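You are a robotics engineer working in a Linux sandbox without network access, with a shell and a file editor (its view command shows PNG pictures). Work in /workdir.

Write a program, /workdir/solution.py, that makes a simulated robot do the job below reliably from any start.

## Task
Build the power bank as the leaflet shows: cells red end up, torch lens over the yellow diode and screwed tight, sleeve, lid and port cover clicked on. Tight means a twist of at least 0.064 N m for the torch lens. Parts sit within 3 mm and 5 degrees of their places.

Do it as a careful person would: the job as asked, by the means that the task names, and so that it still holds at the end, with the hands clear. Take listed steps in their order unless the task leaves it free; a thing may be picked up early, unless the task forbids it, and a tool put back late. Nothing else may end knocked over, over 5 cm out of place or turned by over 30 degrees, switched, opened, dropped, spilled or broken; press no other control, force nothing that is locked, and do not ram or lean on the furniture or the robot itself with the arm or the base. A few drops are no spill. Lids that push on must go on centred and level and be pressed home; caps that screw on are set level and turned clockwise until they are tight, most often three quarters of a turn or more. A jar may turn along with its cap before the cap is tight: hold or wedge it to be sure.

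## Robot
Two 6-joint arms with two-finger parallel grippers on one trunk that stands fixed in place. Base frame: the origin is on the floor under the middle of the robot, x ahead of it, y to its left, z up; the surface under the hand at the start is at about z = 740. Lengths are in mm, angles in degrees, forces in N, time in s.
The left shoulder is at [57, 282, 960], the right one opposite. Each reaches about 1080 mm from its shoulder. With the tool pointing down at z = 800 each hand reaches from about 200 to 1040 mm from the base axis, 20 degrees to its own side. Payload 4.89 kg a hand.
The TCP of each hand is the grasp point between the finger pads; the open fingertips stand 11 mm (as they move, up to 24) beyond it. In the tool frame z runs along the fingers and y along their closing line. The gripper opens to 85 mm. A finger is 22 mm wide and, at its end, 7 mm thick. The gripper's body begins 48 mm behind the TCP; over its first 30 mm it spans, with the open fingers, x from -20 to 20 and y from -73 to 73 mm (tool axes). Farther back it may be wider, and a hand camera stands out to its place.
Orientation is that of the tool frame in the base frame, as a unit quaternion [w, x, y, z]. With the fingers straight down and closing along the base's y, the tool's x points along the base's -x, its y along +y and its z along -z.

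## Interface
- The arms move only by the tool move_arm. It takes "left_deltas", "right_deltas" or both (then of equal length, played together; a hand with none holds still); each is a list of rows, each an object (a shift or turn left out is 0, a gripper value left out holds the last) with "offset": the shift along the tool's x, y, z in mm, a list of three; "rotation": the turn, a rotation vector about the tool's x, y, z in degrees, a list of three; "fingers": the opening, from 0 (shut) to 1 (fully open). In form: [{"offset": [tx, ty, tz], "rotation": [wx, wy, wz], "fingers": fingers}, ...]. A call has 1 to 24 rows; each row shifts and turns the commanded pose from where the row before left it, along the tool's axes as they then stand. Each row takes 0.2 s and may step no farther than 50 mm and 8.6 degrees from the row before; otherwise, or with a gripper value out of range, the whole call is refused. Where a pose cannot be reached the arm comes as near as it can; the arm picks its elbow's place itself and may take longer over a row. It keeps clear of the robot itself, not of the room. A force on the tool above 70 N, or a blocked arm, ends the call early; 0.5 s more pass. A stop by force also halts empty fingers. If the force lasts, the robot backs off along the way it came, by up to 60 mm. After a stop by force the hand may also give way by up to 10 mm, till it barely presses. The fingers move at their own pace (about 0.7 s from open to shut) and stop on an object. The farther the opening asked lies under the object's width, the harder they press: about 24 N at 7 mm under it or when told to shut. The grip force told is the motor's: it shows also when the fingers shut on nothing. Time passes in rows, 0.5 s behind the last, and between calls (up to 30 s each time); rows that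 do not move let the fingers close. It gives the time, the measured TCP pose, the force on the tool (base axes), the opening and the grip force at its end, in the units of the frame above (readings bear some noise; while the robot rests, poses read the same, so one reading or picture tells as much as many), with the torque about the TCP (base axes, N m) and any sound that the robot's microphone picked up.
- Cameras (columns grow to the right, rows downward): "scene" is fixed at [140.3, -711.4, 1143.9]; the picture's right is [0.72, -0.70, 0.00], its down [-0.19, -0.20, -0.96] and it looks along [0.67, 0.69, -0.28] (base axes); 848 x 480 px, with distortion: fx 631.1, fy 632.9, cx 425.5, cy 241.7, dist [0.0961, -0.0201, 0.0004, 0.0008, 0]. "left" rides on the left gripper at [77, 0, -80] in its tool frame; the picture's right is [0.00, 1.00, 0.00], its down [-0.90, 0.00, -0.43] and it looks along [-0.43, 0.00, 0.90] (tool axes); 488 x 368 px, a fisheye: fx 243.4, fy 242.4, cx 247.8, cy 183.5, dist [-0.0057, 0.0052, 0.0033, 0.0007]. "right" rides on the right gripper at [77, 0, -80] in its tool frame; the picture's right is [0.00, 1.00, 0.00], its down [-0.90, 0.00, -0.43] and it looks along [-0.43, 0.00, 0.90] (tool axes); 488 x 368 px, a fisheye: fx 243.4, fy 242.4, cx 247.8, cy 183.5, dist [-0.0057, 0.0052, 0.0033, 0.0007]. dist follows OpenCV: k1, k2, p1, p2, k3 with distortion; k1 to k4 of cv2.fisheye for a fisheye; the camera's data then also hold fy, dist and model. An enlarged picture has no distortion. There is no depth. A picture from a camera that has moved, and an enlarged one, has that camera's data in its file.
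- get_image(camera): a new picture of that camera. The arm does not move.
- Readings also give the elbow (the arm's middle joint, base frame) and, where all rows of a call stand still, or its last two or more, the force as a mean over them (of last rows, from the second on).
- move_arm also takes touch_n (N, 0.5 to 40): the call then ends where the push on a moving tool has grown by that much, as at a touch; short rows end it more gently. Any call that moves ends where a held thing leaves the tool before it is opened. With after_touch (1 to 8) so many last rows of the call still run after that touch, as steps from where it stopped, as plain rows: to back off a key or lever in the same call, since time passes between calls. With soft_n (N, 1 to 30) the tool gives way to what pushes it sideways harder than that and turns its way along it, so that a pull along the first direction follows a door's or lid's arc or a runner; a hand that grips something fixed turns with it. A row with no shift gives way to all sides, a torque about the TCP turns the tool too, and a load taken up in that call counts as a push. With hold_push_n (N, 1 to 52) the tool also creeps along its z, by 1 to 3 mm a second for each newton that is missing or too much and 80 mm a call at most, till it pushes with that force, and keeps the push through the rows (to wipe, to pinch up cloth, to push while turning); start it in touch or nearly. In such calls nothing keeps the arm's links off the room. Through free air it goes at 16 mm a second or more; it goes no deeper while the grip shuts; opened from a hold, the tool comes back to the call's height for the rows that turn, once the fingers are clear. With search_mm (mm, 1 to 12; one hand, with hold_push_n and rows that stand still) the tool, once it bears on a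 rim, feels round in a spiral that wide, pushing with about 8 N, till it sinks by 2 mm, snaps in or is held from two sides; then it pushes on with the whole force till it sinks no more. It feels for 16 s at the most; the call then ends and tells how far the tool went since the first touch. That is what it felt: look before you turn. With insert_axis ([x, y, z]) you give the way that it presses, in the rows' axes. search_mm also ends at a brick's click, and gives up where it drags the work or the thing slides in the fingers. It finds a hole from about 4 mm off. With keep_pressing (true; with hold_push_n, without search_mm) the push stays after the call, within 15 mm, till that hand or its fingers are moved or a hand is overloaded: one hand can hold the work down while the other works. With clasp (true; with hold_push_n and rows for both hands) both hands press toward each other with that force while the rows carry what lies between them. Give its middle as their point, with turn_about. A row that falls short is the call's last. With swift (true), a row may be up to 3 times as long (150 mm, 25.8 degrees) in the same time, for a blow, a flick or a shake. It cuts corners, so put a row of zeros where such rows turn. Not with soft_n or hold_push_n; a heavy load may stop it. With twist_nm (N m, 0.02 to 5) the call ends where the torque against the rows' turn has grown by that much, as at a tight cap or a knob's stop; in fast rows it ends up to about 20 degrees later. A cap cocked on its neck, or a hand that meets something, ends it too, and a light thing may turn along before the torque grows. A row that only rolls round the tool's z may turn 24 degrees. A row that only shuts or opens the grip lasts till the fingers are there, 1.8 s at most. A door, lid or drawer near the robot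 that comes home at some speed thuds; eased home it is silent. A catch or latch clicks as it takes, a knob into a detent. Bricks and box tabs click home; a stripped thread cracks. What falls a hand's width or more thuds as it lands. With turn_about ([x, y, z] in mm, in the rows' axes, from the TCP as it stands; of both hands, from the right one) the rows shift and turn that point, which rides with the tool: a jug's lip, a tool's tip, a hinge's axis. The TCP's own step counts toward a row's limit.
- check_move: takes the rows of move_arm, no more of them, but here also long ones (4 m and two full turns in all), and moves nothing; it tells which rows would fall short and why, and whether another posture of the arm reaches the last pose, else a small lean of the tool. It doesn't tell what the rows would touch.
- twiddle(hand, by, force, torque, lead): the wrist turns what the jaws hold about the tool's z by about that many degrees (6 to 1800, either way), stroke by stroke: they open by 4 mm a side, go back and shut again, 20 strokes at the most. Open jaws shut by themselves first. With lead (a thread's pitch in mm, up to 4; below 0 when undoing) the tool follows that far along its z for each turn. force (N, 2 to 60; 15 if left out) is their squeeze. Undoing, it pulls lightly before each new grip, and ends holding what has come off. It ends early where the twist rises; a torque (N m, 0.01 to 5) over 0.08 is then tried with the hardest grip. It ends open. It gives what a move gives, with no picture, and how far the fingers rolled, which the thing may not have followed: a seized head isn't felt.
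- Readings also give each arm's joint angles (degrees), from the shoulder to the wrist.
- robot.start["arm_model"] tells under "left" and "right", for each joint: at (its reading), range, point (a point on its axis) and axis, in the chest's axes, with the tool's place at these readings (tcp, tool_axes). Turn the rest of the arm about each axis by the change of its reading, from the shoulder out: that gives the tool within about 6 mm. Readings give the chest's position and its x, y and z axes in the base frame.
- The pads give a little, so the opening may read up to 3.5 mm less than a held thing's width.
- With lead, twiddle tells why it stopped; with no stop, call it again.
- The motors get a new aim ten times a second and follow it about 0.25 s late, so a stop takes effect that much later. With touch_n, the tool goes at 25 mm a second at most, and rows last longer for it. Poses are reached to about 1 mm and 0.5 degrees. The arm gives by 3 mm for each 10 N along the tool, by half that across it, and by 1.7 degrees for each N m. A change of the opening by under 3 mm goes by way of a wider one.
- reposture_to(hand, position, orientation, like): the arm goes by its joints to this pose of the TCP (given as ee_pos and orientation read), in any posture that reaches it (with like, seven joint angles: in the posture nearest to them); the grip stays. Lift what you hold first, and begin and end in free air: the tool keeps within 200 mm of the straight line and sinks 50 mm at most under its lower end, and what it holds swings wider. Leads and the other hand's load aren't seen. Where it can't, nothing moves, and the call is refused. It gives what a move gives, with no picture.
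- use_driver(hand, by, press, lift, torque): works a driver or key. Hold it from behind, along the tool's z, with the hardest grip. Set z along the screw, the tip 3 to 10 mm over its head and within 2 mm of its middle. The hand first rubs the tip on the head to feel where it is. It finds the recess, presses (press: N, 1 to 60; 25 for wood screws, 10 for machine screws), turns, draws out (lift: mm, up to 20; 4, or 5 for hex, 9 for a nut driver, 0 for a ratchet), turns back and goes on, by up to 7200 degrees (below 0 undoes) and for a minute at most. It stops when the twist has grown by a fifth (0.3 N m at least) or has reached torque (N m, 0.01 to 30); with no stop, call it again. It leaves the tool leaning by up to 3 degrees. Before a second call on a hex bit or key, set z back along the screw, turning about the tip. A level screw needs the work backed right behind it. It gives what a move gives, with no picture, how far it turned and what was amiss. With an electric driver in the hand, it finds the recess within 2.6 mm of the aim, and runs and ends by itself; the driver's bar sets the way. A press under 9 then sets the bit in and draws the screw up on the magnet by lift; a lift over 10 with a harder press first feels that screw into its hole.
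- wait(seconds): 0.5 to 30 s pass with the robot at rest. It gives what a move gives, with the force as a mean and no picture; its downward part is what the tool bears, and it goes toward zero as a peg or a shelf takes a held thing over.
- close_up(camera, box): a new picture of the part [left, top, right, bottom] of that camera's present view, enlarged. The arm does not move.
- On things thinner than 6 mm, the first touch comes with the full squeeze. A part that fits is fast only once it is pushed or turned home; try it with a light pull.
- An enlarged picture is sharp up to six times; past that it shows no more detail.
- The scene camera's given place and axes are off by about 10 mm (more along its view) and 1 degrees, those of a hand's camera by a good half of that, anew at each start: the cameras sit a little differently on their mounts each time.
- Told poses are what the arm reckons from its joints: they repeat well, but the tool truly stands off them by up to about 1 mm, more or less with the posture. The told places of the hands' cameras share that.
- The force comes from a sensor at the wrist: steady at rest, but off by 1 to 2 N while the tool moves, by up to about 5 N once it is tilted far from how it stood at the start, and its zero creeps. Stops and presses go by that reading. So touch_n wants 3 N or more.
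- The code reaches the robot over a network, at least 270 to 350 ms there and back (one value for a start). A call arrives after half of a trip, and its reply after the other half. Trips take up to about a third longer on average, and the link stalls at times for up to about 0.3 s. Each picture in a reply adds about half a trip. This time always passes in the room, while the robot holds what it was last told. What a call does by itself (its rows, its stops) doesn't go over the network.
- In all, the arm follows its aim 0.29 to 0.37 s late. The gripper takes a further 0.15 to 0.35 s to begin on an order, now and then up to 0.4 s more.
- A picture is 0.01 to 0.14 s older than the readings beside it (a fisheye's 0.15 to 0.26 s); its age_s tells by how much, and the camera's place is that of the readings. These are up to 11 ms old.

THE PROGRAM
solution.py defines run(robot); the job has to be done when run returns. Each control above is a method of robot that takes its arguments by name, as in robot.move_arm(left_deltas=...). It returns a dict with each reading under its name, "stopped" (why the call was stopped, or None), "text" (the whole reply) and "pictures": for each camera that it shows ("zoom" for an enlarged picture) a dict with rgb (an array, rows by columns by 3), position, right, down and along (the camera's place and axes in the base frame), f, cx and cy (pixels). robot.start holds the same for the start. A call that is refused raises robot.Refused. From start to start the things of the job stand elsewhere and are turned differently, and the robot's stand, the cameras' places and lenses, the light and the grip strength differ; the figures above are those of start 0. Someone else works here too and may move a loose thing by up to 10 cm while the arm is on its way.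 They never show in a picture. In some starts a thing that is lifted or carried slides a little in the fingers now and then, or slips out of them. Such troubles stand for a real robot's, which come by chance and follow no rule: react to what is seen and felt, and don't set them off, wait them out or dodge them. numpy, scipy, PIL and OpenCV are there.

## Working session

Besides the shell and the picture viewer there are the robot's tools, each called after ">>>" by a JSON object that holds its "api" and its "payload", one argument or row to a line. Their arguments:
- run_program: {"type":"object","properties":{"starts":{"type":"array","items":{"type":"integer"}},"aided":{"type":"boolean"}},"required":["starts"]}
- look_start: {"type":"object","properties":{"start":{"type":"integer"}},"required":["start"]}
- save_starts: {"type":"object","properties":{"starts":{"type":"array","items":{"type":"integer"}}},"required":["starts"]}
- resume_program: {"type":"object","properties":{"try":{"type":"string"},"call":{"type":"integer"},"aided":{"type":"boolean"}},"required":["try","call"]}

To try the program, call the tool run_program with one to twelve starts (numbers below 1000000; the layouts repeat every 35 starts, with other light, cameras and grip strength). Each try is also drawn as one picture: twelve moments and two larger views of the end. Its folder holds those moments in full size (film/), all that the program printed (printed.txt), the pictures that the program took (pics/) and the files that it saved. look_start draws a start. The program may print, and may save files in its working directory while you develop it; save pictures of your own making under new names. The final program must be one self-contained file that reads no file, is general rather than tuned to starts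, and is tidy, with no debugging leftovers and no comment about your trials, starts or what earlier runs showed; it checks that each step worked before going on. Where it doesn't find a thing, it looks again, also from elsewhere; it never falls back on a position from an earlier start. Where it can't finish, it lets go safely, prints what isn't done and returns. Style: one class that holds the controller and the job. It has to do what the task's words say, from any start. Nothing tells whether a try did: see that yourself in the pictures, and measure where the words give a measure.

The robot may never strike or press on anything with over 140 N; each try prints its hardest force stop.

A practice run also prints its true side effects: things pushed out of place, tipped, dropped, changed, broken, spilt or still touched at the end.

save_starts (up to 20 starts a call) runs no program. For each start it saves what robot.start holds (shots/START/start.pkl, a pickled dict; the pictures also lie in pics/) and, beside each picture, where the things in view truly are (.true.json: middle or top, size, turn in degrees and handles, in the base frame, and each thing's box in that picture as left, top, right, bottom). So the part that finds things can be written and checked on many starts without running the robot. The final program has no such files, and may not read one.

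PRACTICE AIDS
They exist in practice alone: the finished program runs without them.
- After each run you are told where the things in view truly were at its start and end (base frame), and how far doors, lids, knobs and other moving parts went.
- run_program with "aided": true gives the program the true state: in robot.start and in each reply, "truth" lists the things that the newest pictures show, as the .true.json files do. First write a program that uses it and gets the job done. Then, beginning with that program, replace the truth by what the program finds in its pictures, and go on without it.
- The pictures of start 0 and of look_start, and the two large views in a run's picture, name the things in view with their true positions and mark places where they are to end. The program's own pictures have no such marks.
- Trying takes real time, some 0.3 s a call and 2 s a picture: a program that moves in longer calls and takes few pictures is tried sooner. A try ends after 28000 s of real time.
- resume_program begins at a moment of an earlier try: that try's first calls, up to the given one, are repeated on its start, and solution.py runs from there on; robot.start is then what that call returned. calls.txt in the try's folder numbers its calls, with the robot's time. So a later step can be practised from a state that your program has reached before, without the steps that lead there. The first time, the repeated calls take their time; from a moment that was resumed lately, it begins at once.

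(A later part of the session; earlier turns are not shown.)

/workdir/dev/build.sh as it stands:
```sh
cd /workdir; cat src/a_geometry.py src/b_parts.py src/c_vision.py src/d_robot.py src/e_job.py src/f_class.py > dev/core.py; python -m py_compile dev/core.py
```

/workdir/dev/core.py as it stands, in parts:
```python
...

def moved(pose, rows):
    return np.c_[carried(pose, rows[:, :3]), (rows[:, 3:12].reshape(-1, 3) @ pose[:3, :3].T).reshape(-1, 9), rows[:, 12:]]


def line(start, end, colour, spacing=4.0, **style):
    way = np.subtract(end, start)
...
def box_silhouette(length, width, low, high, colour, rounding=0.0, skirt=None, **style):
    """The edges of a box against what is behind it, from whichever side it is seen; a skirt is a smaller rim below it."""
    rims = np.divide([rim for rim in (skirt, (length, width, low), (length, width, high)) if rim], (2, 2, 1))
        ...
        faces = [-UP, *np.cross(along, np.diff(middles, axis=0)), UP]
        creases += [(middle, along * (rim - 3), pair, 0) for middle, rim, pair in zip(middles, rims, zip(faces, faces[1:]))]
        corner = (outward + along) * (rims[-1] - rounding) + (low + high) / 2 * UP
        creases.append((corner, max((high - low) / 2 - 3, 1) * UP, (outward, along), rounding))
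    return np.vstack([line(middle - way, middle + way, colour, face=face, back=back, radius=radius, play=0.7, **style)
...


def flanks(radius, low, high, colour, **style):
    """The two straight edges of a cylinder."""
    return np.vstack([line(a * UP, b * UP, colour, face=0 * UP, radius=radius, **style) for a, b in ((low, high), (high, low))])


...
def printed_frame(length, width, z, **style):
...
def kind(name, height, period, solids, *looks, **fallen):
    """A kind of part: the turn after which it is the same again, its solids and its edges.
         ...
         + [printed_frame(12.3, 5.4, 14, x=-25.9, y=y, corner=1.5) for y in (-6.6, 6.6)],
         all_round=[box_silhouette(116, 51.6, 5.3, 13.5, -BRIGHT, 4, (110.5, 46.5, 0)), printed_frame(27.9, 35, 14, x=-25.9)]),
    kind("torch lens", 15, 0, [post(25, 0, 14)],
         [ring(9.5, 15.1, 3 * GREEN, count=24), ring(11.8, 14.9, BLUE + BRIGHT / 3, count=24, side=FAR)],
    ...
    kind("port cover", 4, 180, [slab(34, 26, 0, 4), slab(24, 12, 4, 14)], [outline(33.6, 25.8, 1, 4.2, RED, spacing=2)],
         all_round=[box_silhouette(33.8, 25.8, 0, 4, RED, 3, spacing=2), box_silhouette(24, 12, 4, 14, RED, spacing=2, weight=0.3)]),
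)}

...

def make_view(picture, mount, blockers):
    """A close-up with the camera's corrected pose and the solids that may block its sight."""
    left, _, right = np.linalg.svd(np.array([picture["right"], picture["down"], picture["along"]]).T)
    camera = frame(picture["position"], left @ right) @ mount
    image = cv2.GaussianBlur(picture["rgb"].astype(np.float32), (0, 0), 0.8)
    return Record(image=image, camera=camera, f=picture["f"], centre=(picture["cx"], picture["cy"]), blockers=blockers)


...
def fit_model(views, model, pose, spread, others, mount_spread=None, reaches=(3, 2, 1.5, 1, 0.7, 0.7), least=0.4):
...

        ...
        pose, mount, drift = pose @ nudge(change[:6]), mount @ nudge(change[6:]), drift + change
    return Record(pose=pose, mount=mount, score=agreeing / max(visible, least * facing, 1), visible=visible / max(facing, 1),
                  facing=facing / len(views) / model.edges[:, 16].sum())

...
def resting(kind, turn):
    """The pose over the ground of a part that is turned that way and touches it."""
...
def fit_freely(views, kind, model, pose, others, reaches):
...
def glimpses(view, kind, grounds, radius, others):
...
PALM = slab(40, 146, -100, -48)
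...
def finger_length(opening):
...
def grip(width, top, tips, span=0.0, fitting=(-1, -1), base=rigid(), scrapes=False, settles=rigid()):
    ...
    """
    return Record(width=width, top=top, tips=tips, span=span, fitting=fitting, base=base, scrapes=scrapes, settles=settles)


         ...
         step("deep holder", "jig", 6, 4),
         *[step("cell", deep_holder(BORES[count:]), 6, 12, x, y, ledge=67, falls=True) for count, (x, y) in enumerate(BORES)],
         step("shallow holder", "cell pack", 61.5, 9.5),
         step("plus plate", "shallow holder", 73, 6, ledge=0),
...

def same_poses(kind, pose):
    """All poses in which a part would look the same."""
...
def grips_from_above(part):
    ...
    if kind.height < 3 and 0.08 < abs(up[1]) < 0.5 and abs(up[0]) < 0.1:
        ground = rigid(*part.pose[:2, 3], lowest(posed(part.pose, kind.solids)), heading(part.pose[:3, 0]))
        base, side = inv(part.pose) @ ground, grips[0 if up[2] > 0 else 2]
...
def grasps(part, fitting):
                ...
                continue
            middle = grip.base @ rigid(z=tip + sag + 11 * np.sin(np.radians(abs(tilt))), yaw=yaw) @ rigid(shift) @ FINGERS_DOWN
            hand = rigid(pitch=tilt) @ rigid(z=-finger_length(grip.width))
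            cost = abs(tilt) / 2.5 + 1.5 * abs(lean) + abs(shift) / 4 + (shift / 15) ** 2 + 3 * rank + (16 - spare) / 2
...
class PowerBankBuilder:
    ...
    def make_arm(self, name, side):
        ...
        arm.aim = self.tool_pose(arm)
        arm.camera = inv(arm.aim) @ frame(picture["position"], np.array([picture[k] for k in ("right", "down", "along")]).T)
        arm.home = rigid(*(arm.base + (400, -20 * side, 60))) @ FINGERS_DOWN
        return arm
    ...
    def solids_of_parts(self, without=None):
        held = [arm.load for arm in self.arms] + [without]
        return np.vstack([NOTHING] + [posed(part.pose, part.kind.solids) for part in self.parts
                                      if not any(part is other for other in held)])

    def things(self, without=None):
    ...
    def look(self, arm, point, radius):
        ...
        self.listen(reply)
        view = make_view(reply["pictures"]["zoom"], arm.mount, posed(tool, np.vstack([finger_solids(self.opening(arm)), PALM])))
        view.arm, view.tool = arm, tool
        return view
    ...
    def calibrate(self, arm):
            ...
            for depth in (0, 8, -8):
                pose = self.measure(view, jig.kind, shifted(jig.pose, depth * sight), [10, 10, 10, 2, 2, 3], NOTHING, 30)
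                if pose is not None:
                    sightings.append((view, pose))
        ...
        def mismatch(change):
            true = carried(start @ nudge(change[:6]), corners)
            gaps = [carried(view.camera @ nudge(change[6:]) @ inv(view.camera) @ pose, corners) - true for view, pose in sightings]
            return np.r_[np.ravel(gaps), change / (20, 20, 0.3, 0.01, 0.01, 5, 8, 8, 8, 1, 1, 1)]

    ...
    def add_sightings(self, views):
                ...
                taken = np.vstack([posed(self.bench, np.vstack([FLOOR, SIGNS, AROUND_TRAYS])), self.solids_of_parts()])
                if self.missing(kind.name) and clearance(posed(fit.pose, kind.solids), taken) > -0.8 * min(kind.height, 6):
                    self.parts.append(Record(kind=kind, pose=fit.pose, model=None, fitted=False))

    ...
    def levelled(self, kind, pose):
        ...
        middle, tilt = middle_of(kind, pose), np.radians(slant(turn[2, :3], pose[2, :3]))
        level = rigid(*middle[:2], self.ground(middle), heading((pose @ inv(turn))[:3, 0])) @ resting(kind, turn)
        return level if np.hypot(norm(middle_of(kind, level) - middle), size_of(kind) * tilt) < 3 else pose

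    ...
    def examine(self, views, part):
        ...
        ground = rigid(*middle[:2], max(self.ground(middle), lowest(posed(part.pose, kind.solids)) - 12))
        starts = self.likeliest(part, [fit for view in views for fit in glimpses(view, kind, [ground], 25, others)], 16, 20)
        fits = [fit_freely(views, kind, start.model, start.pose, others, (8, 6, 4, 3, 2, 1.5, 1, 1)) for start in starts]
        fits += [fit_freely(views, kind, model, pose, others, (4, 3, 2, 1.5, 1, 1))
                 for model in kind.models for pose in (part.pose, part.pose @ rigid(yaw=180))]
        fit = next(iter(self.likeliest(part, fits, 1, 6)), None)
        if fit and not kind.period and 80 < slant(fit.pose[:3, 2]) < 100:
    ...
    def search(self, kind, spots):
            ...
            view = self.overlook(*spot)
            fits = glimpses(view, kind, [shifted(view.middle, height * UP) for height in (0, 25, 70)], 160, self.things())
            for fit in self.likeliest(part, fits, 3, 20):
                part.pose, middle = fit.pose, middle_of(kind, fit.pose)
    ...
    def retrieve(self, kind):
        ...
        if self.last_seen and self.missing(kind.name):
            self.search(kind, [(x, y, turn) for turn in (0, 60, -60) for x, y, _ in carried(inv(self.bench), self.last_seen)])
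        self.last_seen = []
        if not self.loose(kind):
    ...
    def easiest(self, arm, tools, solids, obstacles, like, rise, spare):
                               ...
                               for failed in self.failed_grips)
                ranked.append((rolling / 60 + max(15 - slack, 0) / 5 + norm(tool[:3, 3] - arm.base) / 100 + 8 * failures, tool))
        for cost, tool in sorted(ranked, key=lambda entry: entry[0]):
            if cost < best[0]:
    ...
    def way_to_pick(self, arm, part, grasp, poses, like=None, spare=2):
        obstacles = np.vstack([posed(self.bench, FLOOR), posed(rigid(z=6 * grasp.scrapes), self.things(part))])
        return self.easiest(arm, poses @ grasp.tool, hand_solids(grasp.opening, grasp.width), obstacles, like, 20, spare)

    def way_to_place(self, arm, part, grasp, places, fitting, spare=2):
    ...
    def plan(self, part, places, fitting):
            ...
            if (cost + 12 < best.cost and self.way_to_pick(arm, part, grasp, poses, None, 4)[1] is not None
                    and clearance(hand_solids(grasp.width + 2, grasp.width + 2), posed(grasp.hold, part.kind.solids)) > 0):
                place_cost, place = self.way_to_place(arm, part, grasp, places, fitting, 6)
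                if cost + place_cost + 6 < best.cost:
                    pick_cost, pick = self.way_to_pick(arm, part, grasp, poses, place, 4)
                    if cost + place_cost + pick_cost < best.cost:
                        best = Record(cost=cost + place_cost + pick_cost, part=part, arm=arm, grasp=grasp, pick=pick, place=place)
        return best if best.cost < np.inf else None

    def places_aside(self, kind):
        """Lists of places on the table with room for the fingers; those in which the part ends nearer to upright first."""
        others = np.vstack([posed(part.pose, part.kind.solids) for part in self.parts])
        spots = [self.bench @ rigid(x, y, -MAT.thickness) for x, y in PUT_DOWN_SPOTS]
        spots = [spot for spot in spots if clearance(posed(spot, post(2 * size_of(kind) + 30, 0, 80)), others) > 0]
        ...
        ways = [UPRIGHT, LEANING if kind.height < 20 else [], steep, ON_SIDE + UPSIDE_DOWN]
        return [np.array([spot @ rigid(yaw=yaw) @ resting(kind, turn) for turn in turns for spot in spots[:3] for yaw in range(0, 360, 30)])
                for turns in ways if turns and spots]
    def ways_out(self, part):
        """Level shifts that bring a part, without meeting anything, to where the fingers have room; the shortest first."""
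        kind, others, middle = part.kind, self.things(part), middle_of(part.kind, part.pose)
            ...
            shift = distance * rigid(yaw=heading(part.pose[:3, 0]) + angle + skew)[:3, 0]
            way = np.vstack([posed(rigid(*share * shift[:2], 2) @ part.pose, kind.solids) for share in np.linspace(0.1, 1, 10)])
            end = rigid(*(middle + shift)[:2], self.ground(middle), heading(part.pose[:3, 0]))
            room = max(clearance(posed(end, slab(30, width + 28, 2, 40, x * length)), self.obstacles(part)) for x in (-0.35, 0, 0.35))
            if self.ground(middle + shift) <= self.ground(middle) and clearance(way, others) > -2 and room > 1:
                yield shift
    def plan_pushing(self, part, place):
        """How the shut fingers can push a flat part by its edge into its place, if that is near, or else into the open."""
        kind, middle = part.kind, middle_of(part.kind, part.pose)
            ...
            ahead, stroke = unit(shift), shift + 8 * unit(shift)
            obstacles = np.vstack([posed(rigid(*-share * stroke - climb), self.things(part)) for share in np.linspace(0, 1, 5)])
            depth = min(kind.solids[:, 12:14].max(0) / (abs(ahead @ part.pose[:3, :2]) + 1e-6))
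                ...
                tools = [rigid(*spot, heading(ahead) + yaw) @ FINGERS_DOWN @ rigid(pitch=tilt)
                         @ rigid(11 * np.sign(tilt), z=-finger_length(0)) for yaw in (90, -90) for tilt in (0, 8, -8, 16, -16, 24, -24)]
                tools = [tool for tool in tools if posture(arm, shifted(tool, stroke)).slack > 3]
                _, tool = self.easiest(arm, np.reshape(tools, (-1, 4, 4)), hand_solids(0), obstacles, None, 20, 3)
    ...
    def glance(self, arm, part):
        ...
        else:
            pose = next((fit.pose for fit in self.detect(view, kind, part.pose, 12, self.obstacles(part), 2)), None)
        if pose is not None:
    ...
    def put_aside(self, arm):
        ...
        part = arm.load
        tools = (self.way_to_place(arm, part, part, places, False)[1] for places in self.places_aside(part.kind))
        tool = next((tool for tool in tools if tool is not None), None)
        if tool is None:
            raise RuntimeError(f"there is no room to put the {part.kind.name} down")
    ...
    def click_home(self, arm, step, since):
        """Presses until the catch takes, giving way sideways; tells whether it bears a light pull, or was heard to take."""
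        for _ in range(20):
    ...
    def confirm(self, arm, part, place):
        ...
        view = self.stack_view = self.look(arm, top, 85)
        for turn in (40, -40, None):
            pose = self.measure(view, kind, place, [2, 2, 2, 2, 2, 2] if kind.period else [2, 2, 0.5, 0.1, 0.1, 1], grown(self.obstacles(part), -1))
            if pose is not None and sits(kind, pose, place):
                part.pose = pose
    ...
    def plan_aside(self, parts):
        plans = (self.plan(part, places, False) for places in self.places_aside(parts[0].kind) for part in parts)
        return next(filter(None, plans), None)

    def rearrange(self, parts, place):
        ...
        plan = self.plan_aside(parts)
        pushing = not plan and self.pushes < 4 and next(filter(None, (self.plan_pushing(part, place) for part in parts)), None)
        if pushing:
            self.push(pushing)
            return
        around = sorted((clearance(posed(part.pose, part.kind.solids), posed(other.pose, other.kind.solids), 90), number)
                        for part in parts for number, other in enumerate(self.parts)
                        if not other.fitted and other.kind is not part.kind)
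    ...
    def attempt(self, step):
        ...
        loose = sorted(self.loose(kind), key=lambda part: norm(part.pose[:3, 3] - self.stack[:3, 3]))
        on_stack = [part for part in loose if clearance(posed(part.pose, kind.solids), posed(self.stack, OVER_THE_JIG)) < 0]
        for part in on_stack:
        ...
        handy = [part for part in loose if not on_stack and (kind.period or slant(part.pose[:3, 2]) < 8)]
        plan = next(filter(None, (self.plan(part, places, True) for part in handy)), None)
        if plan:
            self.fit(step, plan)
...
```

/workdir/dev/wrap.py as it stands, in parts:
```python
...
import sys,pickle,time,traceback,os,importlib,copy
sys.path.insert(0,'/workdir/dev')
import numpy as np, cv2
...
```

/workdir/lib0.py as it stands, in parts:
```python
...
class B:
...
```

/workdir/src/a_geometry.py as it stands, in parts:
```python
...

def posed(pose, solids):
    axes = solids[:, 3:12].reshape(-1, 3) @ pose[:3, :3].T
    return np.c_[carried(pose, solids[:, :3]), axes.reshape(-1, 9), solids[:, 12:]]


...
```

```bash
cd /workdir; cat > tmp/e6.py <<'E'
import sys; sys.path.insert(0,'/workdir/dev')
from ed import *
sub('b_parts.py',
'''    return np.c_[carried(pose, rows[:, :3]), (rows[:, 3:12].reshape(-1, 3) @ pose[:3, :3].T).reshape(-1, 9), rows[:, 12:]]
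''','''    return posed(pose, rows)
''',
'''    """The edges of a box against what is behind it, from whichever side it is seen; a skirt is a smaller rim below it."""''',
'''    """The edges of a box against what is behind it, seen from any side; a skirt is a smaller rim below it."""''',
'''        creases += [(middle, along * (rim - 3), pair, 0) for middle, rim, pair in zip(middles, rims, zip(faces, faces[1:]))]
''','''        creases += [(middle, along * (rim - 3), pair, 0)
                    for middle, rim, pair in zip(middles, rims, zip(faces, faces[1:]))]
''',
'''radius=radius, **style) for a, b in ((low, high), (high, low))])''','''radius=radius, **style)
                      for a, b in ((low, high), (high, low))])''',
'''(110.5, 46.5, 0)), printed_frame(27.9, 35, 14, x=-25.9)]),''','''(110.5, 46.5, 0)),
                    printed_frame(27.9, 35, 14, x=-25.9)]),''',
'''RED, 3, spacing=2), box_silhouette(24''','''RED, 3, spacing=2),
                    box_silhouette(24''',
'''def moved(pose, rows):
    return posed(pose, rows)


''','','moved(','posed(')
sub('a_geometry.py','''def posed(pose, solids):
    axes = solids[:, 3:12].reshape(-1, 3) @ pose[:3, :3].T
    return np.c_[carried(pose, solids[:, :3]), axes.reshape(-1, 9), solids[:, 12:]]
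''','''def posed(pose, rows):
    """Solids or edges, both of which begin with a point and three directions, brought into a pose."""
    directions = rows[:, 3:12].reshape(-1, 3) @ pose[:3, :3].T
    return np.c_[carried(pose, rows[:, :3]), directions.reshape(-1, 9), rows[:, 12:]]
''')
sub('c_vision.py','moved(','posed(',
'''score=agreeing / max(visible, least * facing, 1), visible=visible / max(facing, 1),
                  facing=''','''score=agreeing / max(visible, least * facing, 1),
                  visible=visible / max(facing, 1), facing=''')
sub('e_job.py',
'''fitting=fitting, base=base, scrapes=scrapes, settles=settles)''','''fitting=fitting, base=base,
                  scrapes=scrapes, settles=settles)''',
'''ledge=67, falls=True) for count''','''ledge=67, falls=True)
           for count''',
'''            middle = grip.base @ rigid(z=tip + sag + 11 * np.sin(np.radians(abs(tilt))), yaw=yaw) @ rigid(shift) @ FINGERS_DOWN
''','''            height = tip + sag + 11 * np.sin(np.radians(abs(tilt)))
            middle = grip.base @ rigid(z=height, yaw=yaw) @ rigid(shift) @ FINGERS_DOWN
''')
sub('f_class.py',
'''        arm.camera = inv(arm.aim) @ frame(picture["position"], np.array([picture[k] for k in ("right", "down", "along")]).T)
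''','''        arm.camera = inv(arm.aim) @ camera_pose(picture)
''',
'''        view = make_view(reply["pictures"]["zoom"], arm.mount, posed(tool, np.vstack([finger_solids(self.opening(arm)), PALM])))
''','''        hand = posed(tool, np.vstack([finger_solids(self.opening(arm)), PALM]))
        view = make_view(reply["pictures"]["zoom"], arm.mount, hand)
''',
'''                pose = self.measure(view, jig.kind, shifted(jig.pose, depth * sight), [10, 10, 10, 2, 2, 3], NOTHING, 30)
''','''                guess = shifted(jig.pose, depth * sight)
                pose = self.measure(view, jig.kind, guess, [10, 10, 10, 2, 2, 3], NOTHING, 30)
''',
''' - true for view, pose in sightings]''',''' - true
                    for view, pose in sightings]''',
'''                if self.missing(kind.name) and clearance(posed(fit.pose, kind.solids), taken) > -0.8 * min(kind.height, 6):
''','''                overlap = -clearance(posed(fit.pose, kind.solids), taken)
                if self.missing(kind.name) and overlap < 0.8 * min(kind.height, 6):
''',
'''        starts = self.likeliest(part, [fit for view in views for fit in glimpses(view, kind, [ground], 25, others)], 16, 20)
        fits = [fit_freely(views, kind, start.model, start.pose, others, (8, 6, 4, 3, 2, 1.5, 1, 1)) for start in starts]
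''','''        singles = [fit for view in views for fit in glimpses(view, kind, [ground], 25, others)]
        fits = [fit_freely(views, kind, start.model, start.pose, others, (8, 6, 4, 3, 2, 1.5, 1, 1))
                for start in self.likeliest(part, singles, 16, 20)]
''',
'''            fits = glimpses(view, kind, [shifted(view.middle, height * UP) for height in (0, 25, 70)], 160, self.things())
''','''            grounds = [shifted(view.middle, height * UP) for height in (0, 25, 70)]
            fits = glimpses(view, kind, grounds, 160, self.things())
''',
'''            self.search(kind, [(x, y, turn) for turn in (0, 60, -60) for x, y, _ in carried(inv(self.bench), self.last_seen)])
''','''            points = carried(inv(self.bench), self.last_seen)
            self.search(kind, [(x, y, turn) for turn in (0, 60, -60) for x, y, _ in points])
''',
'''                ranked.append((rolling / 60 + max(15 - slack, 0) / 5 + norm(tool[:3, 3] - arm.base) / 100 + 8 * failures, tool))
''','''                stretch = max(15 - slack, 0) / 5 + norm(tool[:3, 3] - arm.base) / 100
                ranked.append((rolling / 60 + stretch + 8 * failures, tool))
''',
'''        return self.easiest(arm, poses @ grasp.tool, hand_solids(grasp.opening, grasp.width), obstacles, like, 20, spare)
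''','''        hand = hand_solids(grasp.opening, grasp.width)
        return self.easiest(arm, poses @ grasp.tool, hand, obstacles, like, 20, spare)
''',
'''                    and clearance(hand_solids(grasp.width + 2, grasp.width + 2), posed(grasp.hold, part.kind.solids)) > 0):
''','''                    and clearance(hand_solids(grasp.width + 2), posed(grasp.hold, part.kind.solids)) > 0):
''',
'''                    if cost + place_cost + pick_cost < best.cost:
                        best = Record(cost=cost + place_cost + pick_cost, part=part, arm=arm, grasp=grasp, pick=pick, place=place)
''','''                    cost += place_cost + pick_cost
                    if cost < best.cost:
                        best = Record(cost=cost, part=part, arm=arm, grasp=grasp, pick=pick, place=place)
''',
'''"""Lists of places on the table with room for the fingers; those in which the part ends nearer to upright first."""''',
'''"""Lists of places on the table with room for the fingers, from upright ones to overturned ones."""''',
'''@ resting(kind, turn) for turn in turns for spot in spots[:3] for yaw in range(0, 360, 30)])''','''@ resting(kind, turn)
                          for turn in turns for spot in spots[:3] for yaw in range(0, 360, 30)])''',
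'''"""Level shifts that bring a part, without meeting anything, to where the fingers have room; the shortest first."""''',
'''"""Level shifts that bring a part, past everything, to where the fingers have room; the shortest first."""''',
'''@ part.pose, kind.solids) for share in np.linspace(0.1, 1, 10)])''','''@ part.pose, kind.solids)
                             for share in np.linspace(0.1, 1, 10)])''',
'''self.obstacles(part)) for x in (-0.35, 0, 0.35))''','''self.obstacles(part))
                       for x in (-0.35, 0, 0.35))''',
'''"""How the shut fingers can push a flat part by its edge into its place, if that is near, or else into the open."""''',
'''"""How the shut fingers can push a flat part into its place, if that is near, or else into the open."""''',
'''self.things(part)) for share in np.linspace(0, 1, 5)])''','''self.things(part))
                                   for share in np.linspace(0, 1, 5)])''',
'''z=-finger_length(0)) for yaw in (90, -90) for tilt''','''z=-finger_length(0))
                         for yaw in (90, -90) for tilt''',
'''"""Presses until the catch takes, giving way sideways; tells whether it bears a light pull, or was heard to take."""''',
'''"""Presses, giving way sideways, until the catch takes; tells whether it bears a pull or was heard to take."""''',
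'''        for turn in (40, -40, None):
            pose = self.measure(view, kind, place, [2, 2, 2, 2, 2, 2] if kind.period else [2, 2, 0.5, 0.1, 0.1, 1], grown(self.obstacles(part), -1))
''','''        spread = [2, 2, 2, 2, 2, 2] if kind.period else [2, 2, 0.5, 0.1, 0.1, 1]
        for turn in (40, -40, None):
            pose = self.measure(view, kind, place, spread, grown(self.obstacles(part), -1))
''',
'''        pushing = not plan and self.pushes < 4 and next(filter(None, (self.plan_pushing(part, place) for part in parts)), None)
''','''        pushing = not plan and self.pushes < 4 and first_of(self.plan_pushing(part, place) for part in parts)
''',
'''        around = sorted((clearance(posed(part.pose, part.kind.solids), posed(other.pose, other.kind.solids), 90), number)
''','''        around = sorted((clearance(solids_of(part), solids_of(other), 90), number)
''',
'''if clearance(posed(part.pose, kind.solids), posed(self.stack, OVER_THE_JIG)) < 0]''','''if clearance(solids_of(part), posed(self.stack, OVER_THE_JIG)) < 0]''',
'''        return np.vstack([NOTHING] + [posed(part.pose, part.kind.solids) for part in self.parts
                                      if not any(part is other for other in held)])
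''','''        standing = [part for part in self.parts if not any(part is other for other in held)]
        return np.vstack([NOTHING, *map(solids_of, standing)])
''',
'''        others = np.vstack([posed(part.pose, part.kind.solids) for part in self.parts])
''','''        others = np.vstack([solids_of(part) for part in self.parts])
''',
'lowest(posed(part.pose, kind.solids))','lowest(solids_of(part))',
'''        plans = (self.plan(part, places, False) for places in self.places_aside(parts[0].kind) for part in parts)
        return next(filter(None, plans), None)
''','''        return first_of(self.plan(part, places, False) for places in self.places_aside(parts[0].kind) for part in parts)
''',
'''        plan = next(filter(None, (self.plan(part, places, True) for part in handy)), None)
''','''        plan = first_of(self.plan(part, places, True) for part in handy)
''',
'''        tools = (self.way_to_place(arm, part, part, places, False)[1] for places in self.places_aside(part.kind))
        tool = next((tool for tool in tools if tool is not None), None)
''','''        tool = first_of(self.way_to_place(arm, part, part, places, False)[1] for places in self.places_aside(part.kind))
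''',
'fit = next(iter(self.likeliest(part, fits, 1, 6)), None)','fit = first_of(self.likeliest(part, fits, 1, 6))',
'pose = next((fit.pose for fit in self.detect(view, kind, part.pose, 12, self.obstacles(part), 2)), None)','pose = first_of(fit.pose for fit in self.detect(view, kind, part.pose, 12, self.obstacles(part), 2))',
)
sub('e_job.py','lowest(posed(part.pose, kind.solids))','lowest(solids_of(part))',
'''def same_poses(kind, pose):''','''def first_of(results):
    return next((result for result in results if result is not None), None)


def solids_of(part):
    return posed(part.pose, part.kind.solids)


def same_poses(kind, pose):''')
sub('c_vision.py','''def make_view(picture, mount, blockers):
    """A close-up with the camera's corrected pose and the solids that may block its sight."""
    left, _, right = np.linalg.svd(np.array([picture["right"], picture["down"], picture["along"]]).T)
    camera = frame(picture["position"], left @ right) @ mount
''','''def camera_pose(picture):
    left, _, right = np.linalg.svd(np.array([picture["right"], picture["down"], picture["along"]]).T)
    return frame(picture["position"], left @ right)


def make_view(picture, mount, blockers):
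    """A close-up with the camera's corrected pose and the solids that may block its sight."""
    camera = camera_pose(picture) @ mount
''')
E
python tmp/e6.py; sh dev/build.sh; cd src;  awk 'length>120{print FILENAME":"FNR": "$0}' *.py; grep -n "moved(" ../dev/*.py | grep -v core.py | cut -c1-80; cd ../dev; export OMP_NUM_THREADS=1; python lay.py 3 | cut -c1-150 | tail -20; python iv.py 58/104:136 57/71:99
```

```text
== 3
58/104 136 cell mid [885.55 139.82 757.73] yaw -94 tilt 89 sc 0.94 vis 0.76 (10, 180) | was None 8s
57/71 99 circuit board mid [928.79 -98.46 755.45] yaw -125 tilt 176 sc 1.00 vis 0.97 (50, 180) | was [928.73 -98.44 755.05] tilt 4 27s
```

```bash
cd /workdir; cp dev/core.py solution.py; rm -rf tmp/src_059; cp -r src tmp/src_059; cp solution.py tmp/solution_059.py; grep -n "open(\|import\|print(" solution.py
```

```text
6:import itertools
7:import re
8:from types import SimpleNamespace as Record
10:import cv2
11:import numpy as np
12:from scipy.optimize import least_squares
13:from scipy.spatial.transform import Rotation
1593:                print(f"Trying again: {trouble}.")
1613:                print(f"While withdrawing: {trouble}.")
1622:            print("The power bank is built.")
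1625:            print(f"Stopped: {trouble}. Not done: {', '.join(left)}.")
```

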